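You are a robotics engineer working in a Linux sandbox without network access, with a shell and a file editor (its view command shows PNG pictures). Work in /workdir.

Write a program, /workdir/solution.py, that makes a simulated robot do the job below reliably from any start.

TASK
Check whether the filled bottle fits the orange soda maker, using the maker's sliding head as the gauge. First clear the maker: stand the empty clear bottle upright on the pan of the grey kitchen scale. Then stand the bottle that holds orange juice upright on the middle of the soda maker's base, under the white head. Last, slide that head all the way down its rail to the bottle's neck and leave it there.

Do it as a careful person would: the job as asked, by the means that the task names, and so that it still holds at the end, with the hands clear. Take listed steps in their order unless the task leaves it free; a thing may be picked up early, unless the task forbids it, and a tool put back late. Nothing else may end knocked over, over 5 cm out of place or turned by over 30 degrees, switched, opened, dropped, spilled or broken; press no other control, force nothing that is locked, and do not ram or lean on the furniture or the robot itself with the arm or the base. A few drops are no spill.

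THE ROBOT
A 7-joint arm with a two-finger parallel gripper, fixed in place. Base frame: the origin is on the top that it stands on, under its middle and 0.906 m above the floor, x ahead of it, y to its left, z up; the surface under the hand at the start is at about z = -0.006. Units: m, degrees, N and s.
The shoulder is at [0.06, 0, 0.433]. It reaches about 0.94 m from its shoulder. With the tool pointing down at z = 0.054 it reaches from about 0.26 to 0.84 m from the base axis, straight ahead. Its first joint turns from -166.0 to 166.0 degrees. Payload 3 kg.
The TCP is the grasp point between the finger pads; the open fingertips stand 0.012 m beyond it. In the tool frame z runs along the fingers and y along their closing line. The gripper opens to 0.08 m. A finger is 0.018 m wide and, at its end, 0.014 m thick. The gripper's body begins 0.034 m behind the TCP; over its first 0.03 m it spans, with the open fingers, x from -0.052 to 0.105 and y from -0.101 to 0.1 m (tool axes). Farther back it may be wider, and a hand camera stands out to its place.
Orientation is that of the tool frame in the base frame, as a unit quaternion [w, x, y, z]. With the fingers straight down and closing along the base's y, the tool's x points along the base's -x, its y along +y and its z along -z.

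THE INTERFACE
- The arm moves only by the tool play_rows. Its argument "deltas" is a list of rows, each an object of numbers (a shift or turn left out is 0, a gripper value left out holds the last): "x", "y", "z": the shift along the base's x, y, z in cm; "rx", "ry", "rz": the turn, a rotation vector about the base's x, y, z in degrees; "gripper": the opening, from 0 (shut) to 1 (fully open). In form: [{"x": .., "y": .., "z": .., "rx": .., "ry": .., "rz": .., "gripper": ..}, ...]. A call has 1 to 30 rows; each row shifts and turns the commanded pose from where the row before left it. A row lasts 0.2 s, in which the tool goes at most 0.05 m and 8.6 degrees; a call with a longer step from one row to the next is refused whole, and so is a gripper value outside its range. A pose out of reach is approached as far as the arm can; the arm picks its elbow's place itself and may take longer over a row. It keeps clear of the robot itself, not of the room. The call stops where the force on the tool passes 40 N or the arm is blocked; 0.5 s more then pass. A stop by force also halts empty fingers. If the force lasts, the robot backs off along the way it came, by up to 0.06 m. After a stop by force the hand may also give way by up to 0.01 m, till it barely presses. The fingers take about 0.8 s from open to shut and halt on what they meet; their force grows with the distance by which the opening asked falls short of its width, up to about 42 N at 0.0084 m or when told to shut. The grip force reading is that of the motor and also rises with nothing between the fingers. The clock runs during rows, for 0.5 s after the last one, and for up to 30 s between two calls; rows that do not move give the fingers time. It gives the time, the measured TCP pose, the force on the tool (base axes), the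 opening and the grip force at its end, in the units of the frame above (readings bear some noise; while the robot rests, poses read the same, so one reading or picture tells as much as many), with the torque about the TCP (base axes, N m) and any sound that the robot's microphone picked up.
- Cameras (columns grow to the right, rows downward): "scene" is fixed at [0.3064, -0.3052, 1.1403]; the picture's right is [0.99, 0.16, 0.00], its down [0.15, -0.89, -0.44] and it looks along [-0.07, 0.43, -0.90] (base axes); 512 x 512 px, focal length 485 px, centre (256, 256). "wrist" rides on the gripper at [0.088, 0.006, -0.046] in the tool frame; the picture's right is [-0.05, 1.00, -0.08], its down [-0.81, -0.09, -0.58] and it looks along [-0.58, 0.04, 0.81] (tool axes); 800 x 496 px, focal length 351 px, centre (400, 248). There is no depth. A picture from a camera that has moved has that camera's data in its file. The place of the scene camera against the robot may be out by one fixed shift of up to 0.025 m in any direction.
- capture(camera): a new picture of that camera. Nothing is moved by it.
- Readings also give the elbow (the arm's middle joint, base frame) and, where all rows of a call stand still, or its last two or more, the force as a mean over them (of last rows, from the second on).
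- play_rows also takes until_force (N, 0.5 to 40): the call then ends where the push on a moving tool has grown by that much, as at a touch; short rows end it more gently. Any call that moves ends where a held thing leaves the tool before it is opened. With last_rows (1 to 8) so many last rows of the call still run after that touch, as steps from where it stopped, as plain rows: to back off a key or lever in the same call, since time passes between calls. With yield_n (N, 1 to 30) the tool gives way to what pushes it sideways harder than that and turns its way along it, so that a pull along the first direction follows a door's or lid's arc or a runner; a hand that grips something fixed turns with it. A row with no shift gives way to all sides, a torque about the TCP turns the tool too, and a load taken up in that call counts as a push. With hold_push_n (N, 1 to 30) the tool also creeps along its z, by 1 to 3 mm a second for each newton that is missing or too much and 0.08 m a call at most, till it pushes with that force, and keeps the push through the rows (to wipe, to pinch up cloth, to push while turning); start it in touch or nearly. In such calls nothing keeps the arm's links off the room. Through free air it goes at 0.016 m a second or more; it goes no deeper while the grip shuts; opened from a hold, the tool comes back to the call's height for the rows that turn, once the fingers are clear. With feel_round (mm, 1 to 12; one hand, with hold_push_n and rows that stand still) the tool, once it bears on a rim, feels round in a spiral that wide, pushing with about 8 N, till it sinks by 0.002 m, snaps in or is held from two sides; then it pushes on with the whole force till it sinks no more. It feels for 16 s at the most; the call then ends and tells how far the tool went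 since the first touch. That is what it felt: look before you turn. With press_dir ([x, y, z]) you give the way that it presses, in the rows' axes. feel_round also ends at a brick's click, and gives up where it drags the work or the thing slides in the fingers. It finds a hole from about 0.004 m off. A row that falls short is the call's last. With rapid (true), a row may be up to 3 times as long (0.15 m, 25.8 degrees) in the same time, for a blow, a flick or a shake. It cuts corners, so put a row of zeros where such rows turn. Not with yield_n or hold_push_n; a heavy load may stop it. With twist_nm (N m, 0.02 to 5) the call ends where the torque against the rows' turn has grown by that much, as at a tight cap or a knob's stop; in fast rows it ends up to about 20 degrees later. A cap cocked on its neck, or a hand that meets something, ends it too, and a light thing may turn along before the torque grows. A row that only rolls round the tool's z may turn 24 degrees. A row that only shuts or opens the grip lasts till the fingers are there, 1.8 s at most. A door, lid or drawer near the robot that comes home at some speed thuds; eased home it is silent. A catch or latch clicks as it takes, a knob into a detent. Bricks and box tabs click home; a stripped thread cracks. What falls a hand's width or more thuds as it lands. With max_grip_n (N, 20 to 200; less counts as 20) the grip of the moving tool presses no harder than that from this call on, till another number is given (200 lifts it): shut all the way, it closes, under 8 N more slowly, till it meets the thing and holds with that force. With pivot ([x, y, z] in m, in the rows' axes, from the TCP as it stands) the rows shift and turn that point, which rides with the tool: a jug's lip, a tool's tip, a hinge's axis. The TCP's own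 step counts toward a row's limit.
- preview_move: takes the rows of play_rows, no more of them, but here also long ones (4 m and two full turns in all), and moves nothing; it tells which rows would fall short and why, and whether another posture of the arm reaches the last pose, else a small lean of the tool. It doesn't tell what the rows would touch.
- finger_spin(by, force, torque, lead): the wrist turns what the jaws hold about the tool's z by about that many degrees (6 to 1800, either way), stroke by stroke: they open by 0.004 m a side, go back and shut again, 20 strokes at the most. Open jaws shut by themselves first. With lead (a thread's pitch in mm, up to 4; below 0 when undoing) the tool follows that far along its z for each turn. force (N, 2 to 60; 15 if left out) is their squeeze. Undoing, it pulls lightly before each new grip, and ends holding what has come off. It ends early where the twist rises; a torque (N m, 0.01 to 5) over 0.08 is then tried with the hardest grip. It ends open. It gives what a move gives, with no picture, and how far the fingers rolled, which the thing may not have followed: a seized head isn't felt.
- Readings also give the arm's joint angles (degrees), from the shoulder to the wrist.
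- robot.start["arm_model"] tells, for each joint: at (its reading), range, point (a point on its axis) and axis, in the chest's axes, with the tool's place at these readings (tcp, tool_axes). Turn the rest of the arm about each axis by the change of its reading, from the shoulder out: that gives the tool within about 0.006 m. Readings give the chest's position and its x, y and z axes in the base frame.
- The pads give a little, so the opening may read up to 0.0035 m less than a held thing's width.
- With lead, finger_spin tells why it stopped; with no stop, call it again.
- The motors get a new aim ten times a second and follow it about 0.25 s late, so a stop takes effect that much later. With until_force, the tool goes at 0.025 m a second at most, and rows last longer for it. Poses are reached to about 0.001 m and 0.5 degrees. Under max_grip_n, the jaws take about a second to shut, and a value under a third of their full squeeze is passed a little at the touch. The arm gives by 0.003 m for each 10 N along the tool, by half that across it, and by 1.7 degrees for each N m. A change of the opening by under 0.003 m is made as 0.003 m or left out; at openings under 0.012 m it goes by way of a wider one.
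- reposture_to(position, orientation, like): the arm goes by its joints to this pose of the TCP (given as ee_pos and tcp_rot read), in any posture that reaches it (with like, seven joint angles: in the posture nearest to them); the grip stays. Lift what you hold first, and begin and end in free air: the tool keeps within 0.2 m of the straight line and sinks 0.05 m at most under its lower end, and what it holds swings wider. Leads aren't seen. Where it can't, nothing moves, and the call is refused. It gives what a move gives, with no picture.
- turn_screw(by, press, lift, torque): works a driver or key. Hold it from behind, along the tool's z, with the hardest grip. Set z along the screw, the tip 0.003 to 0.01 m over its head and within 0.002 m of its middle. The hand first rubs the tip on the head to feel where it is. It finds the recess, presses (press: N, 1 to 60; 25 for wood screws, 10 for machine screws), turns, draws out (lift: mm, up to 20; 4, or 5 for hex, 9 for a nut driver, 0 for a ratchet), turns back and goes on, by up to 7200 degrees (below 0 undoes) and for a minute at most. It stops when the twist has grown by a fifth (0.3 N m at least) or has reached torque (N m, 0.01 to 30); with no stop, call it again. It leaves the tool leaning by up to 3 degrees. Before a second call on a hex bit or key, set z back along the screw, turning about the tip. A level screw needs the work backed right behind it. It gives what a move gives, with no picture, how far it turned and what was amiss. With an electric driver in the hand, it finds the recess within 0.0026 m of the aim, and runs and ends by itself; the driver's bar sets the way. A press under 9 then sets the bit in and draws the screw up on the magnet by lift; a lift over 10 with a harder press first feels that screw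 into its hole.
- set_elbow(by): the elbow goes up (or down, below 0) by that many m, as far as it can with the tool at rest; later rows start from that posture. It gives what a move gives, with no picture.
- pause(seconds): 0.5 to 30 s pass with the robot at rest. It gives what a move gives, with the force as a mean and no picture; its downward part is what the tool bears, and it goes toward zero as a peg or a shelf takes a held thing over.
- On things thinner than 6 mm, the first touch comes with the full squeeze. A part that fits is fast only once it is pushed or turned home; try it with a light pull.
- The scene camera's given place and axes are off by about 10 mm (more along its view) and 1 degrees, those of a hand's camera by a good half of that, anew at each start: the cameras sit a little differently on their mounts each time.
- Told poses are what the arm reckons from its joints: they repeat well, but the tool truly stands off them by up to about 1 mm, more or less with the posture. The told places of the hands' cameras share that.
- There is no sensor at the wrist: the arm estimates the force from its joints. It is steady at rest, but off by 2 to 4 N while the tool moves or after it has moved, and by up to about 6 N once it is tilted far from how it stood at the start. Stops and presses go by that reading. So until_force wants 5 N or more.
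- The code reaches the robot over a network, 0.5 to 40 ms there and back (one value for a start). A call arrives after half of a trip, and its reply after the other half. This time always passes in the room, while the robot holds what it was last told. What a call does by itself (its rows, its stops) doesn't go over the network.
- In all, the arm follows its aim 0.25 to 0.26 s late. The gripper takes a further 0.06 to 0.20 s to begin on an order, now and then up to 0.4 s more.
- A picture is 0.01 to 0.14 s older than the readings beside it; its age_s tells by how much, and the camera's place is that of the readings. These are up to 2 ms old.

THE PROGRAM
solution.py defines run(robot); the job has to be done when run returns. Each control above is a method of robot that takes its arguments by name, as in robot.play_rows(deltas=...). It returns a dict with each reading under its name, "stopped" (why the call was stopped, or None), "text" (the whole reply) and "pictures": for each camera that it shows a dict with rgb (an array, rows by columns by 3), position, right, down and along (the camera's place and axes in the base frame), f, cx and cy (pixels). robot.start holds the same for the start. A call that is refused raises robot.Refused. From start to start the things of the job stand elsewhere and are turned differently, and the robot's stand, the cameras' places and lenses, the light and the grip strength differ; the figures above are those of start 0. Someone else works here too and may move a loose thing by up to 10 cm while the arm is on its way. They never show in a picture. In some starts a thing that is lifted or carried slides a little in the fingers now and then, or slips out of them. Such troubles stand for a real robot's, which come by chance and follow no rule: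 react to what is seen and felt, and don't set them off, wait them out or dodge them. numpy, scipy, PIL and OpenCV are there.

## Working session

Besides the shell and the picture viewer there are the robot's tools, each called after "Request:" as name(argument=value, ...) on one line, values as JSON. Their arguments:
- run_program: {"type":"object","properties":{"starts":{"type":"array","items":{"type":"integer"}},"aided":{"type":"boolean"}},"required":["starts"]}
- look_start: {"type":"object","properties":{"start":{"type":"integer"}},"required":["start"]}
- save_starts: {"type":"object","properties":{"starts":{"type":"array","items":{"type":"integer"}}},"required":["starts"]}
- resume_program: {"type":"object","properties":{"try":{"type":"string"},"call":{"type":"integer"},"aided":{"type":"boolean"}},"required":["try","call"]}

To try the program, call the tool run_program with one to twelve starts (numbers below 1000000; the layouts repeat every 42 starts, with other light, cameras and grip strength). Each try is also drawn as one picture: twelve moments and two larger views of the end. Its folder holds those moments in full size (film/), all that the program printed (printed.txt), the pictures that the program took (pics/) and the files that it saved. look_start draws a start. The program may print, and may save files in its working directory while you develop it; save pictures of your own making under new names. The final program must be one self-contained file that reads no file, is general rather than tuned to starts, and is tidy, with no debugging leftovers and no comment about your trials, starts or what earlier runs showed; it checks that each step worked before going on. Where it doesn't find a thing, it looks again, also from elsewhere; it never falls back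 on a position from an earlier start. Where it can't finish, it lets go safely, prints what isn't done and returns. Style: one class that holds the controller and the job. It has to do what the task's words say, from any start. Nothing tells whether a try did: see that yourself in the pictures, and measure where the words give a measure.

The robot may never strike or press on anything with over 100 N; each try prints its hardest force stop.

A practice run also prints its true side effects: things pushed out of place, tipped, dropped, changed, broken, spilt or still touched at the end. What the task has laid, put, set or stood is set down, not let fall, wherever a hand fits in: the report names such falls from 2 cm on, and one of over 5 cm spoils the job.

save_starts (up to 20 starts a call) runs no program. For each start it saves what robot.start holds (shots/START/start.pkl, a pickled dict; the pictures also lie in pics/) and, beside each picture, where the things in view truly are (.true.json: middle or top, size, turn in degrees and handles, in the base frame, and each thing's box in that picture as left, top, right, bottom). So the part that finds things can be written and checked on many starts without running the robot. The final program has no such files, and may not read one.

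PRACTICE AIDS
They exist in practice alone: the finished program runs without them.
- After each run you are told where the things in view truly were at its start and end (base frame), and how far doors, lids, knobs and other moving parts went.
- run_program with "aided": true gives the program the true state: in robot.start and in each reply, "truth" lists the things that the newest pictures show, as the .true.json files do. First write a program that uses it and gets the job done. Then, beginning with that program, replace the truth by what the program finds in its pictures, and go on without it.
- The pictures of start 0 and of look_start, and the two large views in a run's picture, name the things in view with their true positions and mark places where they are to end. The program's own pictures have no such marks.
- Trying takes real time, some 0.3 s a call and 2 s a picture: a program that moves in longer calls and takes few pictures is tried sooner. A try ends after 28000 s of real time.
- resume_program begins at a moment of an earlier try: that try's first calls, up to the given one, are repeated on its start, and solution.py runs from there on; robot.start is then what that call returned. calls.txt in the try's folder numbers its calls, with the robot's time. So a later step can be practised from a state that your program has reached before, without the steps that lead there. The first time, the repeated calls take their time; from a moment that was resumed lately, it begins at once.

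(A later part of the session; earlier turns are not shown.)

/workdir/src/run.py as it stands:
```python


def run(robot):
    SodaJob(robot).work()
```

Request:
run_program(starts=[5040,5041,5042,5043,5044,5045,5046,5047,5048,5049,5050,5051], aided=false)

```text
start 5040: the program ran to its end; ended at 260 s after 157 calls; force stops 0; side effects: none; picture: runs/039_start5040/film.png
truly, at the start (base frame, m): soda bottle middle [0.485, 0.374, 0.114], turned -98.0 degrees; kitchen scale pan top [0.248, -0.188, 0.013], turned -91.0 degrees; soda bottle middle [0.298, 0.346, 0.098], turned -87.0 degrees; soda maker head middle [0.507, 0.371, 0.312], slid to 0.0004 (shut 0.0, open 0.075); citrus press lever middle [0.506, 0.172, 0.307], turned to 59.9 degrees (shut -8.0, open 70.0); kitchen window sash middle [0.729, -0.055, 0.479], slid to -0.0 (shut 0.0, open 0.305); soda maker gas button middle [0.609, 0.357, 0.358], slid to -0.0 (shut 0.0, open 0.003); churn crank middle [0.584, -0.061, 0.2], turned to -0.0 degrees (shut 0.0, open 360.0)
truly, at the end (base frame, m): soda bottle middle [0.25, -0.188, 0.116], turned 119.0 degrees; soda bottle middle [0.484, 0.374, 0.114], turned -81.0 degrees; soda maker head middle [0.507, 0.371, 0.238], slid to 0.075 (shut 0.0, open 0.075); citrus press lever middle [0.506, 0.172, 0.307], turned to 59.9 degrees (shut -8.0, open 70.0); kitchen window sash middle [0.729, -0.055, 0.479], slid to -0.0 (shut 0.0, open 0.305); churn crank middle [0.584, -0.061, 0.2], turned to -0.0 degrees (shut 0.0, open 360.0); soda maker gas button middle [0.609, 0.357, 0.358], slid to -0.0 (shut 0.0, open 0.003)
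truly, parts that move: soda maker head slides from 0 (shut) to 75 (open) mm: 0.4 at the start, 0.4 to 75 on the way, 75 at the end; citrus press lever turns from -8 (shut) to 70 (open) degrees: 59.9 at the start, 59.9 to 59.9 on the way, 59.9 at the end; kitchen window sash slides from 0 (shut) to 305 (open) mm: -0 at the start, -0 to -0 on the way, -0 at the end; soda maker gas button slides from 0 (shut) to 3 (open) mm: -0 at the start, -0 to -0 on the way, -0 at the end; churn crank turns from 0 (shut) to 360 (open) degrees: -0 at the start, -0 to -0 on the way, -0 at the end; stand mixer head turns from 0 (shut) to 50 (open) degrees: -0 at the start, -0 to -0 on the way, -0 at the end; stand mixer speed dial turns from 0 (shut) to 120 (open) degrees: 0 at the start, 0 to 0 on the way, 0 at the end; pepper mill crank turns from 0 (shut) to 360 (open) degrees: -0 at the start, -0 to -0 on the way, -0 at the end
Done: the juice bottle fits the soda maker.

start 5041: the program ran to its end; ended at 216 s after 129 calls; force stops 0; side effects: none; picture: runs/039_start5041/film.png
truly, at the start (base frame, m): soda bottle middle [0.512, 0.345, 0.114], turned -102.0 degrees; kitchen scale pan top [0.274, -0.228, 0.013], turned -85.0 degrees; soda bottle middle [0.39, 0.135, 0.098], turned 14.0 degrees; soda maker base top [0.512, 0.345, 0.011], turned -102.0 degrees; soda maker head middle [0.533, 0.341, 0.312], slid to 0.0004 (shut 0.0, open 0.075); stand mixer head middle [0.525, 0.568, 0.281], turned to -0.0 degrees (shut 0.0, open 50.0); soda maker gas button middle [0.635, 0.32, 0.358], slid to -0.0 (shut 0.0, open 0.003); citrus press lever middle [0.566, 0.144, 0.307], turned to 59.9 degrees (shut -8.0, open 70.0); stand mixer speed dial middle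 [0.594, 0.491, 0.283], turned to 0.0 degrees (shut 0.0, open 120.0)
truly, at the end (base frame, m): soda bottle middle [0.277, -0.227, 0.116], turned 126.0 degrees; soda bottle middle [0.511, 0.345, 0.114], turned 45.0 degrees; soda maker base top [0.512, 0.345, 0.011], turned -102.0 degrees; soda maker head middle [0.533, 0.341, 0.238], slid to 0.075 (shut 0.0, open 0.075); citrus press lever middle [0.566, 0.144, 0.307], turned to 59.9 degrees (shut -8.0, open 70.0); kitchen window sash middle [0.759, -0.093, 0.479], slid to -0.0 (shut 0.0, open 0.305); churn crank middle [0.599, -0.086, 0.2], turned to -0.0 degrees (shut 0.0, open 360.0); soda maker gas button middle [0.635, 0.32, 0.358], slid to -0.0 (shut 0.0, open 0.003)
truly, parts that move: soda maker head slides from 0 (shut) to 75 (open) mm: 0.4 at the start, 0.4 to 75 on the way, 75 at the end; stand mixer head turns from 0 (shut) to 50 (open) degrees: -0 at the start, -0 to -0 on the way, -0 at the end; soda maker gas button slides from 0 (shut) to 3 (open) mm: -0 at the start, -0 to -0 on the way, -0 at the end; citrus press lever turns from -8 (shut) to 70 (open) degrees: 59.9 at the start, 59.9 to 59.9 on the way, 59.9 at the end; stand mixer speed dial turns from 0 (shut) to 120 (open) degrees: 0 at the start, 0 to 0 on the way, 0 at the end; kitchen window sash slides from 0 (shut) to 305 (open) mm: -0 at the start, -0 to -0 on the way, -0 at the end; churn crank turns from 0 (shut) to 360 (open) degrees: -0 at the start, -0 to -0 on the way, -0 at the end; pepper mill crank turns from 0 (shut) to 360 (open) degrees: -0 at the start, -0 to -0 on the way, -0 at the end
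Done: the juice bottle fits the soda maker.

start 5042: the program ran to its end; ended at 215 s after 131 calls; force stops 0; side effects: none; picture: runs/039_start5042/film.png
truly, at the start (base frame, m): soda bottle middle [0.458, 0.365, 0.112], turned -91.0 degrees; kitchen scale pan top [0.205, -0.213, 0.011], turned -95.0 degrees; soda bottle middle [0.338, 0.22, 0.096], turned -1.0 degrees; soda maker base top [0.458, 0.365, 0.009], turned -91.0 degrees; soda maker head middle [0.48, 0.365, 0.31], slid to 0.0004 (shut 0.0, open 0.075); soda maker gas button middle [0.583, 0.363, 0.356], slid to -0.0 (shut 0.0, open 0.003); stand mixer head middle [0.473, 0.594, 0.279], turned to -0.0 degrees (shut 0.0, open 50.0); stand mixer speed dial middle [0.544, 0.518, 0.281], turned to 0.0 degrees (shut 0.0, open 120.0); citrus press lever middle [0.523, 0.147, 0.305], turned to 59.9 degrees (shut -8.0, open 70.0); stand mixer beater middle [0.392, 0.597, 0.124], turned to 0.0 degrees (shut 0.0, open 180.0)
truly, at the end (base frame, m): soda bottle middle [0.211, -0.215, 0.114], turned 109.0 degrees; soda bottle middle [0.458, 0.366, 0.112], turned 33.0 degrees; soda maker base top [0.458, 0.365, 0.009], turned -91.0 degrees; soda maker head middle [0.48, 0.365, 0.236], slid to 0.075 (shut 0.0, open 0.075); citrus press lever middle [0.523, 0.147, 0.305], turned to 59.9 degrees (shut -8.0, open 70.0); kitchen window sash middle [0.72, -0.063, 0.477], slid to -0.0 (shut 0.0, open 0.305); churn crank middle [0.569, -0.073, 0.198], turned to -0.0 degrees (shut 0.0, open 360.0); soda maker gas button middle [0.583, 0.363, 0.356], slid to -0.0 (shut 0.0, open 0.003)
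truly, parts that move: soda maker head slides from 0 (shut) to 75 (open) mm: 0.4 at the start, 0.4 to 75 on the way, 75 at the end; soda maker gas button slides from 0 (shut) to 3 (open) mm: -0 at the start, -0 to -0 on the way, -0 at the end; stand mixer head turns from 0 (shut) to 50 (open) degrees: -0 at the start, -0 to -0 on the way, -0 at the end; stand mixer speed dial turns from 0 (shut) to 120 (open) degrees: 0 at the start, 0 to 0 on the way, 0 at the end; citrus press lever turns from -8 (shut) to 70 (open) degrees: 59.9 at the start, 59.9 to 59.9 on the way, 59.9 at the end; stand mixer beater turns from 0 (shut) to 180 (open) degrees: 0 at the start, 0 to 0 on the way, 0 at the end; kitchen window sash slides from 0 (shut) to 305 (open) mm: -0 at the start, -0 to -0 on the way, -0 at the end; churn crank turns from 0 (shut) to 360 (open) degrees: -0 at the start, -0 to -0 on the way, -0 at the end
Done: the juice bottle fits the soda maker.

start 5043: the program ran to its end; ended at 215 s after 130 calls; force stops 0; side effects: none; picture: runs/039_start5043/film.png
truly, at the start (base frame, m): soda bottle middle [0.484, 0.395, 0.118], turned -90.0 degrees; kitchen scale pan top [0.273, -0.17, 0.017], turned -99.0 degrees; soda bottle middle [0.328, 0.171, 0.102], turned -173.0 degrees; soda maker base top [0.484, 0.395, 0.015], turned -90.0 degrees; soda maker head middle [0.506, 0.396, 0.316], slid to 0.0004 (shut 0.0, open 0.075); citrus press lever middle [0.507, 0.21, 0.311], turned to 59.9 degrees (shut -8.0, open 70.0); soda maker gas button middle [0.609, 0.396, 0.362], slid to -0.0 (shut 0.0, open 0.003); stand mixer speed dial middle [0.539, 0.548, 0.287], turned to 0.0 degrees (shut 0.0, open 120.0); stand mixer head middle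 [0.464, 0.621, 0.285], turned to -0.0 degrees (shut 0.0, open 50.0); kitchen window sash middle [0.745, -0.022, 0.483], slid to -0.0 (shut 0.0, open 0.305); soda maker middle [0.539, 0.396, 0.179], turned -90.0 degrees
truly, at the end (base frame, m): soda bottle middle [0.276, -0.17, 0.12], turned 115.0 degrees; kitchen scale pan top [0.273, -0.17, 0.017], turned -99.0 degrees; soda bottle middle [0.484, 0.394, 0.118], turned -130.0 degrees; soda maker base top [0.484, 0.395, 0.015], turned -90.0 degrees; soda maker head middle [0.506, 0.396, 0.241], slid to 0.075 (shut 0.0, open 0.075); citrus press lever middle [0.507, 0.21, 0.311], turned to 59.9 degrees (shut -8.0, open 70.0); kitchen window sash middle [0.745, -0.022, 0.483], slid to -0.0 (shut 0.0, open 0.305); churn crank middle [0.597, -0.038, 0.204], turned to -0.0 degrees (shut 0.0, open 360.0)
truly, parts that move: soda maker head slides from 0 (shut) to 75 (open) mm: 0.4 at the start, 0.4 to 75 on the way, 75 at the end; citrus press lever turns from -8 (shut) to 70 (open) degrees: 59.9 at the start, 59.9 to 59.9 on the way, 59.9 at the end; soda maker gas button slides from 0 (shut) to 3 (open) mm: -0 at the start, -0 to -0 on the way, -0 at the end; stand mixer speed dial turns from 0 (shut) to 120 (open) degrees: 0 at the start, 0 to 0 on the way, 0 at the end; stand mixer head turns from 0 (shut) to 50 (open) degrees: -0 at the start, -0 to -0 on the way, -0 at the end; kitchen window sash slides from 0 (shut) to 305 (open) mm: -0 at the start, -0 to -0 on the way, -0 at the end; churn crank turns from 0 (shut) to 360 (open) degrees: -0 at the start, -0 to -0 on the way, -0 at the end; pepper mill crank turns from 0 (shut) to 360 (open) degrees: -0 at the start, -0 to -0 on the way, -0 at the end
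Done: the juice bottle fits the soda maker.

start 5044: the program ran to its end; ended at 262 s after 164 calls; force stops 0; side effects: none; picture: runs/039_start5044/film.png
truly, at the start (base frame, m): soda bottle middle [0.445, 0.413, 0.117], turned -83.0 degrees; kitchen scale pan top [0.277, -0.168, 0.016], turned -86.0 degrees; soda bottle middle [0.321, 0.373, 0.101], turned -144.0 degrees; soda maker base top [0.445, 0.413, 0.014], turned -83.0 degrees; soda maker head middle [0.466, 0.416, 0.315], slid to 0.0004 (shut 0.0, open 0.075); citrus press lever middle [0.5, 0.21, 0.31], turned to 59.9 degrees (shut -8.0, open 70.0); soda maker gas button middle [0.569, 0.428, 0.36], slid to -0.0 (shut 0.0, open 0.003); kitchen window sash middle [0.745, 0.013, 0.482], slid to -0.0 (shut 0.0, open 0.305); stand mixer speed dial middle [0.512, 0.573, 0.286], turned to 0.0 degrees (shut 0.0, open 120.0); soda maker middle [0.5, 0.42, 0.178], turned -83.0 degrees; churn crank middle [0.585, 0.014, 0.202], turned to -0.0 degrees (shut 0.0, open 360.0); stand mixer head middle [0.434, 0.641, 0.283], turned to -0.0 degrees (shut 0.0, open 50.0)
truly, at the end (base frame, m): soda bottle middle [0.291, -0.149, 0.119], turned 126.0 degrees; kitchen scale pan top [0.277, -0.168, 0.016], turned -86.0 degrees; soda bottle middle [0.445, 0.412, 0.117], turned -140.0 degrees; soda maker base top [0.445, 0.413, 0.014], turned -83.0 degrees; soda maker head middle [0.466, 0.416, 0.24], slid to 0.075 (shut 0.0, open 0.075); citrus press lever middle [0.5, 0.21, 0.31], turned to 59.9 degrees (shut -8.0, open 70.0); kitchen window sash middle [0.745, 0.013, 0.482], slid to -0.0 (shut 0.0, open 0.305); churn crank middle [0.585, 0.014, 0.202], turned to -0.0 degrees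 (shut 0.0, open 360.0)
truly, parts that move: soda maker head slides from 0 (shut) to 75 (open) mm: 0.4 at the start, 0.4 to 75 on the way, 75 at the end; citrus press lever turns from -8 (shut) to 70 (open) degrees: 59.9 at the start, 59.9 to 59.9 on the way, 59.9 at the end; soda maker gas button slides from 0 (shut) to 3 (open) mm: -0 at the start, -0 to -0 on the way, -0 at the end; kitchen window sash slides from 0 (shut) to 305 (open) mm: -0 at the start, -0 to -0 on the way, -0 at the end; stand mixer speed dial turns from 0 (shut) to 120 (open) degrees: 0 at the start, 0 to 0 on the way, 0 at the end; churn crank turns from 0 (shut) to 360 (open) degrees: -0 at the start, -0 to -0 on the way, -0 at the end; stand mixer head turns from 0 (shut) to 50 (open) degrees: -0 at the start, -0 to -0 on the way, -0 at the end; pepper mill crank turns from 0 (shut) to 360 (open) degrees: -0 at the start, -0 to -0 on the way, -0 at the end
Done: the juice bottle fits the soda maker.

start 5045: the program ran to its end; ended at 220 s after 129 calls; force stops 0; side effects: none; picture: runs/039_start5045/film.png
truly, at the start (base frame, m): soda bottle middle [0.449, 0.713, 0.119], turned -87.0 degrees; kitchen scale pan top [0.28, 0.122, 0.018], turned -97.0 degrees; soda bottle middle [0.359, 0.46, 0.103], turned -72.0 degrees; soda maker base top [0.449, 0.713, 0.016], turned -87.0 degrees; soda maker head middle [0.47, 0.715, 0.317], slid to 0.0004 (shut 0.0, open 0.075)
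truly, at the end (base frame, m): soda bottle middle [0.278, 0.122, 0.121], turned 177.0 degrees; kitchen scale pan top [0.28, 0.122, 0.018], turned -97.0 degrees; soda bottle middle [0.448, 0.714, 0.119], turned -56.0 degrees; soda maker base top [0.449, 0.713, 0.016], turned -87.0 degrees; soda maker head middle [0.47, 0.715, 0.242], slid to 0.075 (shut 0.0, open 0.075); pepper mill crank middle [0.576, 0.108, 0.154], turned to -0.0 degrees (shut 0.0, open 360.0); jar sealer door middle [0.486, -0.094, 0.109], turned to 0.0 degrees (shut 0.0, open 110.0)
truly, parts that move: soda maker head slides from 0 (shut) to 75 (open) mm: 0.4 at the start, 0.4 to 75 on the way, 75 at the end; citrus press lever turns from -8 (shut) to 70 (open) degrees: 59.9 at the start, 59.9 to 59.9 on the way, 59.9 at the end; churn crank turns from 0 (shut) to 360 (open) degrees: -0 at the start, -0 to -0 on the way, -0 at the end; kitchen window sash slides from 0 (shut) to 305 (open) mm: -0 at the start, -0 to -0 on the way, -0 at the end; pepper mill crank turns from 0 (shut) to 360 (open) degrees: -0 at the start, -0 to -0 on the way, -0 at the end; jar sealer door turns from 0 (shut) to 110 (open) degrees: 0 at the start, 0 to 0 on the way, 0 at the end; soda maker gas button slides from 0 (shut) to 3 (open) mm: -0 at the start, -0 to -0 on the way, -0 at the end; stand mixer speed dial turns from 0 (shut) to 120 (open) degrees: 0 at the start, 0 to 0 on the way, 0 at the end
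Done: the juice bottle fits the soda maker.

start 5046: the program ran to its end; ended at 260 s after 156 calls; force stops 0; side effects: none; picture: runs/039_start5046/film.png
truly, at the start (base frame, m): soda bottle middle [0.484, 0.336, 0.109], turned -95.0 degrees; kitchen scale pan top [0.226, -0.222, 0.008], turned -88.0 degrees; soda bottle middle [0.339, 0.249, 0.093], turned 75.0 degrees; soda maker base top [0.484, 0.336, 0.006], turned -95.0 degrees; soda maker head middle [0.505, 0.334, 0.307], slid to 0.0004 (shut 0.0, open 0.075); stand mixer head middle [0.506, 0.568, 0.276], turned to -0.0 degrees (shut 0.0, open 50.0); stand mixer speed dial middle [0.574, 0.489, 0.278], turned to 0.0 degrees (shut 0.0, open 120.0); soda maker gas button middle [0.608, 0.325, 0.353], slid to -0.0 (shut 0.0, open 0.003); stand mixer beater middle [0.426, 0.574, 0.122], turned to 0.0 degrees (shut 0.0, open 180.0); citrus press lever middle [0.53, 0.139, 0.302], turned to 59.9 degrees (shut -8.0, open 70.0); mixer bowl middle [0.424, 0.556, 0.106], turned -95.0 degrees
truly, at the end (base frame, m): soda bottle middle [0.229, -0.216, 0.111], turned 120.0 degrees; kitchen scale pan top [0.226, -0.222, 0.008], turned -88.0 degrees; soda bottle middle [0.483, 0.336, 0.109], turned 102.0 degrees; soda maker head middle [0.505, 0.334, 0.233], slid to 0.075 (shut 0.0, open 0.075); citrus press lever middle [0.53, 0.139, 0.302], turned to 59.9 degrees (shut -8.0, open 70.0); kitchen window sash middle [0.723, -0.099, 0.475], slid to -0.0 (shut 0.0, open 0.305); churn crank middle [0.519, -0.1, 0.195], turned to -0.0 degrees (shut 0.0, open 360.0); soda maker gas button middle [0.608, 0.325, 0.353], slid to -0.0 (shut 0.0, open 0.003)
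truly, parts that move: soda maker head slides from 0 (shut) to 75 (open) mm: 0.4 at the start, 0.4 to 75 on the way, 75 at the end; stand mixer head turns from 0 (shut) to 50 (open) degrees: -0 at the start, -0 to -0 on the way, -0 at the end; stand mixer speed dial turns from 0 (shut) to 120 (open) degrees: 0 at the start, 0 to 0 on the way, 0 at the end; soda maker gas button slides from 0 (shut) to 3 (open) mm: -0 at the start, -0 to -0 on the way, -0 at the end; stand mixer beater turns from 0 (shut) to 180 (open) degrees: 0 at the start, 0 to 0 on the way, 0 at the end; citrus press lever turns from -8 (shut) to 70 (open) degrees: 59.9 at the start, 59.9 to 59.9 on the way, 59.9 at the end; kitchen window sash slides from 0 (shut) to 305 (open) mm: -0 at the start, -0 to -0 on the way, -0 at the end; churn crank turns from 0 (shut) to 360 (open) degrees: -0 at the start, -0 to -0 on the way, -0 at the end
Done: the juice bottle fits the soda maker.

start 5047: the program ran to its end; ended at 215 s after 133 calls; force stops 0; side effects: none; picture: runs/039_start5047/film.png
truly, at the start (base frame, m): soda bottle middle [0.517, 0.36, 0.111], turned -99.0 degrees; kitchen scale pan top [0.268, -0.233, 0.01], turned -104.0 degrees; soda bottle middle [0.392, 0.166, 0.095], turned 61.0 degrees; soda maker base top [0.517, 0.36, 0.008], turned -99.0 degrees; soda maker head middle [0.538, 0.357, 0.309], slid to 0.0004 (shut 0.0, open 0.075); citrus press lever middle [0.589, 0.163, 0.304], turned to 59.9 degrees (shut -8.0, open 70.0); kitchen window sash middle [0.772, -0.077, 0.477], slid to -0.0 (shut 0.0, open 0.305); churn crank middle [0.67, -0.049, 0.197], turned to -0.0 degrees (shut 0.0, open 360.0); soda maker gas button middle [0.64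, 0.34, 0.355], slid to -0.0 (shut 0.0, open 0.003)
truly, at the end (base frame, m): soda bottle middle [0.269, -0.231, 0.113], turned 134.0 degrees; kitchen scale pan top [0.268, -0.233, 0.01], turned -104.0 degrees; soda bottle middle [0.515, 0.361, 0.111], turned 101.0 degrees; soda maker base top [0.517, 0.36, 0.008], turned -99.0 degrees; soda maker head middle [0.538, 0.357, 0.235], slid to 0.075 (shut 0.0, open 0.075); citrus press lever middle [0.589, 0.163, 0.304], turned to 59.9 degrees (shut -8.0, open 70.0); kitchen window sash middle [0.772, -0.077, 0.477], slid to -0.0 (shut 0.0, open 0.305); churn crank middle [0.67, -0.049, 0.197], turned to -0.0 degrees (shut 0.0, open 360.0); soda maker gas button middle [0.64, 0.34, 0.355], slid to -0.0 (shut 0.0, open 0.003)
truly, parts that move: soda maker head slides from 0 (shut) to 75 (open) mm: 0.4 at the start, 0.4 to 75 on the way, 75 at the end; citrus press lever turns from -8 (shut) to 70 (open) degrees: 59.9 at the start, 59.9 to 59.9 on the way, 59.9 at the end; kitchen window sash slides from 0 (shut) to 305 (open) mm: -0 at the start, -0 to -0 on the way, -0 at the end; churn crank turns from 0 (shut) to 360 (open) degrees: -0 at the start, -0 to -0 on the way, -0 at the end; soda maker gas button slides from 0 (shut) to 3 (open) mm: -0 at the start, -0 to -0 on the way, -0 at the end; stand mixer speed dial turns from 0 (shut) to 120 (open) degrees: 0 at the start, 0 to 0 on the way, 0 at the end; pepper mill crank turns from 0 (shut) to 360 (open) degrees: -0 at the start, -0 to -0 on the way, -0 at the end; stand mixer head turns from 0 (shut) to 50 (open) degrees: -0 at the start, -0 to -0 on the way, -0 at the end
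Done: the juice bottle fits the soda maker.

start 5048: the program ran to its end; ended at 213 s after 129 calls; force stops 0; side effects: none; picture: runs/039_start5048/film.png
truly, at the start (base frame, m): soda bottle middle [0.232, 0.498, 0.111], turned -48.0 degrees; kitchen scale pan top [0.425, -0.094, 0.01], turned -42.0 degrees; soda bottle middle [0.224, 0.294, 0.095], turned 88.0 degrees; soda maker base top [0.232, 0.498, 0.008], turned -48.0 degrees; soda maker head middle [0.248, 0.512, 0.309], slid to 0.0004 (shut 0.0, open 0.075); stand mixer head middle [0.077, 0.676, 0.277], turned to -0.0 degrees (shut 0.0, open 50.0); stand mixer speed dial middle [0.18, 0.666, 0.28], turned to 0.0 degrees (shut 0.0, open 120.0); stand mixer beater middle [0.014, 0.625, 0.123], turned to 0.0 degrees (shut 0.0, open 180.0); soda maker gas button middle [0.325, 0.582, 0.354], slid to -0.0 (shut 0.0, open 0.003); mixer bowl middle [0.025, 0.611, 0.107], turned -51.0 degrees
truly, at the end (base frame, m): soda bottle middle [0.427, -0.093, 0.113], turned -164.0 degrees; kitchen scale pan top [0.425, -0.094, 0.01], turned -42.0 degrees; soda bottle middle [0.232, 0.498, 0.111], turned 134.0 degrees; citrus press lever middle [0.401, 0.376, 0.304], turned to 59.9 degrees (shut -8.0, open 70.0); kitchen window sash middle [0.695, 0.346, 0.476], slid to -0.0 (shut 0.0, open 0.305)
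truly, parts that move: soda maker head slides from 0 (shut) to 75 (open) mm: 0.4 at the start, 0.4 to 75 on the way, 75 at the end; stand mixer head turns from 0 (shut) to 50 (open) degrees: -0 at the start, -0 to -0 on the way, -0 at the end; stand mixer speed dial turns from 0 (shut) to 120 (open) degrees: 0 at the start, 0 to 0 on the way, 0 at the end; stand mixer beater turns from 0 (shut) to 180 (open) degrees: 0 at the start, 0 to 0 on the way, 0 at the end; soda maker gas button slides from 0 (shut) to 3 (open) mm: -0 at the start, -0 to -0 on the way, -0 at the end; citrus press lever turns from -8 (shut) to 70 (open) degrees: 59.9 at the start, 59.9 to 59.9 on the way, 59.9 at the end; kitchen window sash slides from 0 (shut) to 305 (open) mm: -0 at the start, -0 to -0 on the way, -0 at the end; churn crank turns from 0 (shut) to 360 (open) degrees: -0 at the start, -0 to -0 on the way, -0 at the end
Done: the juice bottle fits the soda maker.

start 5049: the program ran to its end; ended at 213 s after 131 calls; force stops 0; side effects: none; picture: runs/039_start5049/film.png
truly, at the start (base frame, m): soda bottle middle [0.534, 0.328, 0.118], turned -102.0 degrees; kitchen scale pan top [0.231, -0.233, 0.017], turned -95.0 degrees; soda bottle middle [0.372, 0.199, 0.102], turned 121.0 degrees; soda maker base top [0.534, 0.328, 0.015], turned -102.0 degrees; soda maker head middle [0.555, 0.323, 0.316], slid to 0.0004 (shut 0.0, open 0.075); citrus press lever middle [0.574, 0.124, 0.311], turned to 59.9 degrees (shut -8.0, open 70.0); kitchen window sash middle [0.739, -0.118, 0.483], slid to -0.0 (shut 0.0, open 0.305); soda maker gas button middle [0.656, 0.302, 0.362], slid to -0.0 (shut 0.0, open 0.003); churn crank middle [0.587, -0.12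, 0.204], turned to -0.0 degrees (shut 0.0, open 360.0); soda maker middle [0.588, 0.316, 0.179], turned -102.0 degrees; butter churn middle [0.583, -0.078, 0.092], turned -85.0 degrees; citrus press middle [0.573, 0.124, 0.107], turned -92.0 degrees; drinking glass middle [0.55, 0.125, 0.051], turned -92.0 degrees
truly, at the end (base frame, m): soda bottle middle [0.231, -0.231, 0.12], turned 119.0 degrees; kitchen scale pan top [0.231, -0.233, 0.017], turned -95.0 degrees; soda bottle middle [0.533, 0.328, 0.118], turned 147.0 degrees; soda maker base top [0.534, 0.328, 0.015], turned -102.0 degrees; soda maker head middle [0.555, 0.323, 0.242], slid to 0.075 (shut 0.0, open 0.075); citrus press lever middle [0.574, 0.124, 0.311], turned to 59.9 degrees (shut -8.0, open 70.0); kitchen window sash middle [0.739, -0.118, 0.483], slid to -0.0 (shut 0.0, open 0.305); churn crank middle [0.587, -0.12, 0.204], turned to -0.0 degrees (shut 0.0, open 360.0); soda maker gas button middle [0.656, 0.302, 0.362], slid to -0.0 (shut 0.0, open 0.003)
truly, parts that move: soda maker head slides from 0 (shut) to 75 (open) mm: 0.4 at the start, 0.4 to 75 on the way, 75 at the end; citrus press lever turns from -8 (shut) to 70 (open) degrees: 59.9 at the start, 59.9 to 59.9 on the way, 59.9 at the end; kitchen window sash slides from 0 (shut) to 305 (open) mm: -0 at the start, -0 to -0 on the way, -0 at the end; soda maker gas button slides from 0 (shut) to 3 (open) mm: -0 at the start, -0 to -0 on the way, -0 at the end; churn crank turns from 0 (shut) to 360 (open) degrees: -0 at the start, -0 to -0 on the way, -0 at the end; stand mixer head turns from 0 (shut) to 50 (open) degrees: -0 at the start, -0 to -0 on the way, -0 at the end; pepper mill crank turns from 0 (shut) to 360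 (open) degrees: -0 at the start, -0 to -0 on the way, -0 at the end; stand mixer speed dial turns from 0 (shut) to 120 (open) degrees: 0 at the start, 0 to 0 on the way, 0 at the end
Done: the juice bottle fits the soda maker.

start 5050: the program ran to its end; ended at 261 s after 156 calls; force stops 0; side effects: none; picture: runs/039_start5050/film.png
truly, at the start (base frame, m): soda bottle middle [0.525, 0.401, 0.114], turned -85.0 degrees; kitchen scale pan top [0.287, -0.159, 0.013], turned -103.0 degrees; soda bottle middle [0.397, 0.389, 0.098], turned -142.0 degrees; soda maker base top [0.525, 0.401, 0.011], turned -85.0 degrees; soda maker head middle [0.546, 0.403, 0.312], slid to 0.0004 (shut 0.0, open 0.075)
truly, at the end (base frame, m): soda bottle middle [0.288, -0.157, 0.116], turned 146.0 degrees; soda bottle middle [0.522, 0.399, 0.114], turned -150.0 degrees; soda maker head middle [0.546, 0.403, 0.238], slid to 0.075 (shut 0.0, open 0.075); citrus press lever middle [0.568, 0.203, 0.307], turned to 59.9 degrees (shut -8.0, open 70.0); kitchen window sash middle [0.774, -0.032, 0.48], slid to -0.0 (shut 0.0, open 0.305); churn crank middle [0.539, -0.016, 0.2], turned to -0.0 degrees (shut 0.0, open 360.0); kitchen window lock middle [0.773, -0.032, 0.702], turned to 0.0 degrees (shut 0.0, open 90.0)
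truly, parts that move: soda maker head slides from 0 (shut) to 75 (open) mm: 0.4 at the start, 0.4 to 75 on the way, 75 at the end; citrus press lever turns from -8 (shut) to 70 (open) degrees: 59.9 at the start, 59.9 to 59.9 on the way, 59.9 at the end; churn crank turns from 0 (shut) to 360 (open) degrees: -0 at the start, -0 to -0 on the way, -0 at the end; kitchen window sash slides from 0 (shut) to 305 (open) mm: -0 at the start, -0 to -0 on the way, -0 at the end; soda maker gas button slides from 0 (shut) to 3 (open) mm: -0 at the start, -0 to -0 on the way, -0 at the end; kitchen window lock turns from 0 (shut) to 90 (open) degrees: 0 at the start, 0 to 0 on the way, 0 at the end; pepper mill crank turns from 0 (shut) to 360 (open) degrees: -0 at the start, -0 to -0 on the way, -0 at the end; stand mixer speed dial turns from 0 (shut) to 120 (open) degrees: 0 at the start, 0 to 0 on the way, 0 at the end
Done: the juice bottle fits the soda maker.

start 5051: the program ran to its end; ended at 300 s after 180 calls; force stops 0; side effects: none; picture: runs/039_start5051/film.png
truly, at the start (base frame, m): soda bottle middle [0.789, 0.069, 0.11], turned -133.0 degrees; kitchen scale pan top [0.241, -0.144, 0.009], turned -141.0 degrees; soda bottle middle [0.601, 0.064, 0.094], turned 107.0 degrees; soda maker base top [0.789, 0.069, 0.007], turned -133.0 degrees; soda maker head middle [0.804, 0.055, 0.308], slid to 0.0004 (shut 0.0, open 0.075); citrus press lever middle [0.708, -0.107, 0.303], turned to 59.9 degrees (shut -8.0, open 70.0); kitchen window sash middle [0.658, -0.405, 0.475], slid to -0.0 (shut 0.0, open 0.305); soda maker gas button middle [0.88, -0.016, 0.354], slid to -0.0 (shut 0.0, open 0.003); churn crank middle [0.522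, -0.217, 0.195], turned to -0.0 degrees (shut 0.0, open 360.0)
truly, at the end (base frame, m): soda bottle middle [0.242, -0.143, 0.112], turned 119.0 degrees; soda bottle middle [0.786, 0.071, 0.11], turned 119.0 degrees; soda maker head middle [0.804, 0.055, 0.233], slid to 0.075 (shut 0.0, open 0.075); citrus press lever middle [0.708, -0.107, 0.303], turned to 59.9 degrees (shut -8.0, open 70.0); churn crank middle [0.522, -0.217, 0.195], turned to -0.0 degrees (shut 0.0, open 360.0)
truly, parts that move: soda maker head slides from 0 (shut) to 75 (open) mm: 0.4 at the start, 0.4 to 75 on the way, 75 at the end; citrus press lever turns from -8 (shut) to 70 (open) degrees: 59.9 at the start, 59.9 to 59.9 on the way, 59.9 at the end; kitchen window sash slides from 0 (shut) to 305 (open) mm: -0 at the start, -0 to -0 on the way, -0 at the end; soda maker gas button slides from 0 (shut) to 3 (open) mm: -0 at the start, -0 to -0 on the way, -0 at the end; churn crank turns from 0 (shut) to 360 (open) degrees: -0 at the start, -0 to -0 on the way, -0 at the end; pepper mill crank turns from 0 (shut) to 360 (open) degrees: -0 at the start, -0 to -0 on the way, -0 at the end; jar sealer door turns from 0 (shut) to 110 (open) degrees: 0 at the start, 0 to 0 on the way, 0 at the end; stand mixer speed dial turns from 0 (shut) to 120 (open) degrees: 0 at the start, 0 to 0 on the way, 0 at the end
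Done: the juice bottle fits the soda maker.
```

```bash
cd /workdir; python - <<'EOF'
import glob,re
for d in sorted(glob.glob('runs/028_*')+glob.glob('runs/030_*')+glob.glob('runs/039_*')):
    s=''.join({'reposture_to':'r','play_rows':'P','pause':'','capture':'c'}[l.split()[-1]] for l in open(d+'/calls.txt') if l.split() and l.split()[-1] in('reposture_to','play_rows','pause','capture'))
    s=re.sub('r+','r',s); s=re.sub('(rc){2,}',' ',s)
    print(d[5:].ljust(14),s)
EOF
python - <<'EOF'
import cv2,glob,numpy as np
f=sorted(glob.glob('/workdir/runs/030_start34/pics/*wrist.png'))[-5:-1]
I=[cv2.resize(cv2.imread(x),None,fx=.7,fy=.7) for x in f]
cv2.imwrite('/workdir/dev/end34.png',np.vstack([np.hstack(I[:2]),np.hstack(I[2:])]))
EOF
```

```text
028_start102    rPPcPPcrPPPP rPPcPPcrcPPPPP rPPPPP r
028_start103    rPPcPPcrPPPP rPPcPPcrPPPP rPPcPPcrcPPPPP rPPPPP r
028_start104    rPPcPPcrPPPP rPPcPPcrPPPP rPPcPPcrcPPPPP rPPPPP r
028_start105    rPPcPPcrPPPP rPPcPPcrcPPPPP rPPPPP r
028_start106    rPPcPPcrPPPP rPPcPPcrPPPP rPPcPPcrcPPPPP rPPPPP r
028_start107    rPPcPPcrPPPP rPPcPPPPPP rPPcPPcrPPPP rPPcPPcrcPPPPP rPPPPP r
028_start108    rPPcPPcrPPPP rPPcPPcrPPPP rPPcPPcrcPPPPP rPPPPP r
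028_start109    rPPcPPcrPPPPP rPPcPPcrcPPPPP rPPPPP r
028_start110    rPPcPPcrPPPP rPPcPPcrPPPP rPPcPPcPPPPP rPPcPPcrcPPPPP rPPPPP r
028_start111    rPPcPPcrPPPP rPPcPPcrcPPPPP rPPPPP r
028_start112    rPPcPPcrPPPP rPPcPPcrPPPP rPPcPPcrcPPPPP rPPPPP r
028_start155    rPPcPPcrPPPP rPPcPPcrPPPPP rPPcPPcrcPPPPP rPPPPP r
030_start30     rPPcPPPPPP rPPcPPcrPPPP rPPcPPcrcPPPPP rPPPPP r
030_start31     rPPcPPcrPPPP rPPcPPcrPPPP rPPcPPcrcPPPPP rPPPPP r
030_start32     rPPcPPcPP rPPcPPcrPPPP rPPcPPcrPPPP rPPcPPcrcPPPPP rPPPPP r
030_start33     rPPcPPcrPPPP rPPcPPcrcPPPPP rPPPPP r
030_start34     rPPcPPcrPPPP rPPcPPcrcPPPPP rPPPPP r
030_start35     rPPcPPcrPPPP rPPcPPcrPPPP rPPcPPcrcPPPPP rPPPPP r
030_start36     rPPcPPcrPPPP rPPcPPcrPPPP rPPcPPcrcPPPPP rPPPPP r
030_start37     rPPcPPcPPPPP rPPcPPcrPPPP rPPcPPcrPPPP rPPcPPcrcPPPPPP rPPPPP r
030_start38     rPPcPPcrPPPP rPPcPPcrPPPP rPPcPPcrcPPPPP rPPPPP r
030_start39     rPPcPPcrPPPP rPPcPPcrPP rPPcPPcrcPPPPP rPPPPP r
030_start40     rPPcPPcrPPPP rPPcPPcrPPPPP rPPcPPcrcPPPPP rPPPPP r
030_start41     rPPcPPcrPPPPP rPPcPPcrcPPPPP rPPPPP r
039_start5040   rPPcPPcrPPPP rPPcPPcrPPPP rPPcPPcrcPPPPP rPPPPP r
039_start5041   rPPcPPcrPPPP rPPcPPcrcPPPPP rPPPPP r
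039_start5042   rPPcPPcrPPPP rPPcPPcrcPPPPP rPPPPP r
039_start5043   rPPcPPcrPPPP rPPcPPcrcPPPPP rPPPPP r
039_start5044   rPPcPPcrPPPP rPPcPPcrPPPPP rPPcPPcrcPPPPP rPPPPP r
039_start5045   rPPcPPcrPPPP rPPcPPcrcPPPPP rPPPPP r
039_start5046   rPPcPPcrPPPP rPPcPPcrPPPP rPPcPPcrcPPPPP rPPPPP r
039_start5047   rPPcPPcrPPPP rPPcPPcrcPPPPP rPPPPP r
039_start5048   rPPcPPcrPPPP rPPcPPcrcPPPPP rPPPPP r
039_start5049   rPPcPPcrPPPP rPPcPPcrcPPPPP rPPPPP r
039_start5050   rPPcPPcrPPPP rPPcPPcrPPPP rPPcPPcrcPPPPP rPPPPP r
039_start5051   rPPcPPPPPP rPPcPPcrPPPP rPPcPPcPPPPP rPPcPPcrcPPPPP rPPPPP r
```

View /workdir/dev/end34.png

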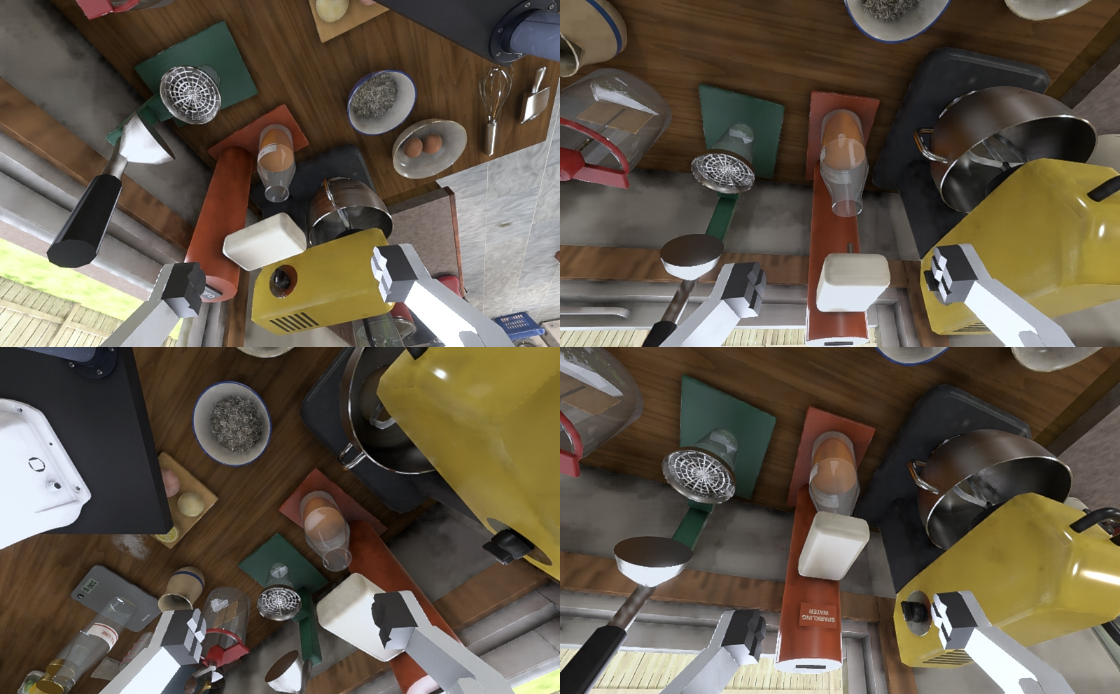

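```bash
cd /workdir; sed -n 66,100p runs/030_start39/calls.txt | tr '\n' ';'; cat > solution.py <<'EOF'
def run(robot):
    r=robot.start
    print(r['ee_pos'],r['grip_width'],r['gripper_force'],r['stopped'],r['text'].split('chest axes')[-1][55:])
EOF
```

```text
66 110.6 s reposture_to;67 111.7 s pause;68 111.8 s capture;69 114.0 s reposture_to;70 115.9 s reposture_to;71 117.1 s pause;72 117.1 s capture;73 120.3 s reposture_to;74 123.2 s reposture_to;75 124.3 s pause;76 124.4 s capture;77 127.4 s reposture_to;78 128.5 s pause;79 128.6 s capture;80 131.7 s reposture_to;81 134.6 s reposture_to;82 138.7 s play_rows;83 140.3 s play_rows;84 141.4 s pause;85 141.4 s capture;86 142.7 s play_rows;87 143.6 s play_rows;88 144.7 s pause;89 144.8 s capture;90 145.4 s reposture_to;91 147.2 s play_rows;92 151.3 s play_rows;93 154.2 s reposture_to;94 157.1 s reposture_to;95 158.2 s pause;96 158.2 s capture;97 161.3 s reposture_to;98 162.4 s pause;99 162.5 s capture;100 165.5 s reposture_to;
```

Request:
resume_program(try="030_start32", call=44, aided=true)

```text
start 32: the program ran to its end; ended at 66 s after 0 calls; force stops 1, the hardest at 40 N; side effects: none; picture: runs/040_start32/film.png
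truly, at the start (base frame, m): soda bottle middle [0.51, 0.355, 0.112], turned -94.0 degrees; kitchen scale pan top [0.27, -0.201, 0.011], turned -104.0 degrees; soda bottle middle [0.379, 0.308, 0.096], turned -95.0 degrees; soda maker base top [0.51, 0.355, 0.009], turned -94.0 degrees; soda maker head middle [0.532, 0.353, 0.31], slid to 0.0004 (shut 0.0, open 0.075); stand mixer head middle [0.537, 0.576, 0.278], turned to -0.0 degrees (shut 0.0, open 50.0)
truly, at the end (base frame, m): soda bottle middle [0.51, 0.355, 0.112], turned -94.0 degrees; kitchen scale pan top [0.27, -0.201, 0.011], turned -104.0 degrees; soda bottle middle [0.375, 0.311, 0.096], turned -100.0 degrees; soda maker head middle [0.532, 0.353, 0.31], slid to 0.0004 (shut 0.0, open 0.075); soda maker middle [0.565, 0.35, 0.173], turned -94.0 degrees; citrus press lever middle [0.561, 0.145, 0.305], turned to 59.9 degrees (shut -8.0, open 70.0); drinking glass middle [0.538, 0.151, 0.045], turned -105.0 degrees; rice bowl middle [0.183, 0.389, 0.026], turned -101.0 degrees; soda maker gas button middle [0.635, 0.345, 0.356], slid to -0.0 (shut 0.0, open 0.003); stand mixer speed dial middle [0.604, 0.497, 0.281], turned to 0.0 degrees (shut 0.0, open 120.0); lemon half middle [0.254, 0.113, 0.019], turned -95.0 degrees; mixer bowl middle [0.455, 0.565, 0.108], turned -95.0 degrees; citrus press middle [0.56, 0.145, 0.1], turned -105.0 degrees; fruit board middle [0.219, 0.156, -0.001], turned -95.0 degrees; stand mixer head middle [0.537, 0.576, 0.278], turned to -0.0 degrees (shut 0.0, open 50.0); stand mixer middle [0.526, 0.577, 0.105], turned -95.0 degrees
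truly, parts that move: soda maker head slides from 0 (shut) to 75 (open) mm: 0.4 at the start, 0.4 to 0.4 on the way, 0.4 at the end; stand mixer head turns from 0 (shut) to 50 (open) degrees: -0 at the start, -0 to -0 on the way, -0 at the end; soda maker gas button slides from 0 (shut) to 3 (open) mm: -0 at the start, -0 to -0 on the way, -0 at the end; citrus press lever turns from -8 (shut) to 70 (open) degrees: 59.9 at the start, 59.9 to 59.9 on the way, 59.9 at the end; churn crank turns from 0 (shut) to 360 (open) degrees: -0 at the start, -0 to -0 on the way, -0 at the end; kitchen window sash slides from 0 (shut) to 305 (open) mm: -0 at the start, -0 to -0 on the way, -0 at the end; pepper mill crank turns from 0 (shut) to 360 (open) degrees: -0 at the start, -0 to -0 on the way, -0 at the end; stand mixer speed dial turns from 0 (shut) to 120 (open) degrees: 0 at the start, 0 to 0 on the way, 0 at the end
[0.3825, 0.3066, 0.2148] 0.0 34.9 the force on the tool passed its limit at 40 N (the readings are from after the stop); the commanded pose is now the measured one tops so far: 1, the hardest at 40 N
stopped: the force on the tool passed its limit at 40 N (the readings are from after the stop); the commanded pose is now the measured one
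```

Request:
resume_program(try="030_start39", call=90, aided=true)

```text
start 39: the program ran to its end; ended at 146 s after 0 calls; force stops 0; side effects: soda bottle is still touched; picture: runs/041_start39/film.png
truly, at the start (base frame, m): soda bottle middle [0.148, 0.611, 0.113], turned -50.0 degrees; kitchen scale pan top [0.359, 0.004, 0.012], turned -64.0 degrees; soda bottle middle [0.196, 0.375, 0.097], turned -158.0 degrees; soda maker base top [0.148, 0.611, 0.01], turned -50.0 degrees; soda maker head middle [0.164, 0.625, 0.311], slid to 0.0004 (shut 0.0, open 0.075); stand mixer head middle [-0.01, 0.776, 0.28], turned to -0.0 degrees (shut 0.0, open 50.0); stand mixer speed dial middle [0.094, 0.769, 0.282], turned to 0.0 degrees (shut 0.0, open 120.0); soda maker gas button middle [0.244, 0.692, 0.357], slid to -0.0 (shut 0.0, open 0.003)
truly, at the end (base frame, m): soda bottle middle [0.359, 0.007, 0.115], turned 179.0 degrees; kitchen scale pan top [0.359, 0.004, 0.012], turned -64.0 degrees; soda bottle middle [0.191, 0.387, 0.111], turned -172.0 degrees; soda maker base top [0.148, 0.611, 0.01], turned -50.0 degrees; soda maker head middle [0.164, 0.625, 0.311], slid to 0.0005 (shut 0.0, open 0.075); citrus press lever middle [0.318, 0.51, 0.306], turned to 59.9 degrees (shut -8.0, open 70.0); lemon half middle [0.134, 0.26, 0.02], turned -47.0 degrees; drinking glass middle [0.3, 0.495, 0.046], turned -50.0 degrees; lemon half middle [0.077, 0.322, 0.02], turned -47.0 degrees; cream jug middle [0.304, 0.219, 0.05], turned -50.0 degrees; citrus press middle [0.317, 0.509, 0.102], turned -50.0 degrees; fruit board middle [0.079, 0.263, 0.0], turned -47.0 degrees; churn crank middle [0.475, 0.341, 0.199], turned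 to -0.0 degrees (shut 0.0, open 360.0); orange half middle [0.023, 0.273, 0.023], turned -47.0 degrees; butter churn middle [0.467, 0.382, 0.087], turned -78.0 degrees; soda maker middle [0.19, 0.647, 0.174], turned -50.0 degrees
truly, parts that move: soda maker head slides from 0 (shut) to 75 (open) mm: 0.4 at the start, 0.4 to 0.5 on the way, 0.5 at the end; stand mixer head turns from 0 (shut) to 50 (open) degrees: -0 at the start, -0 to -0 on the way, -0 at the end; stand mixer speed dial turns from 0 (shut) to 120 (open) degrees: 0 at the start, 0 to 0 on the way, 0 at the end; soda maker gas button slides from 0 (shut) to 3 (open) mm: -0 at the start, -0 to -0 on the way, -0 at the end; citrus press lever turns from -8 (shut) to 70 (open) degrees: 59.9 at the start, 59.9 to 59.9 on the way, 59.9 at the end; churn crank turns from 0 (shut) to 360 (open) degrees: -0 at the start, -0 to -0 on the way, -0 at the end; kitchen window sash slides from 0 (shut) to 305 (open) mm: -0 at the start, -0 to -0 on the way, -0 at the end; pepper mill crank turns from 0 (shut) to 360 (open) degrees: -0 at the start, -0 to -0 on the way, -0 at the end
[0.1959, 0.3759, 0.2248] 0.0027 29.8 None 1.0]]
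```

```bash
cd /workdir; cat dev/sol.py src/run.py > solution.py; cmp solution.py runs/030_start30/solution.py && echo identical
```

```text
identical
```

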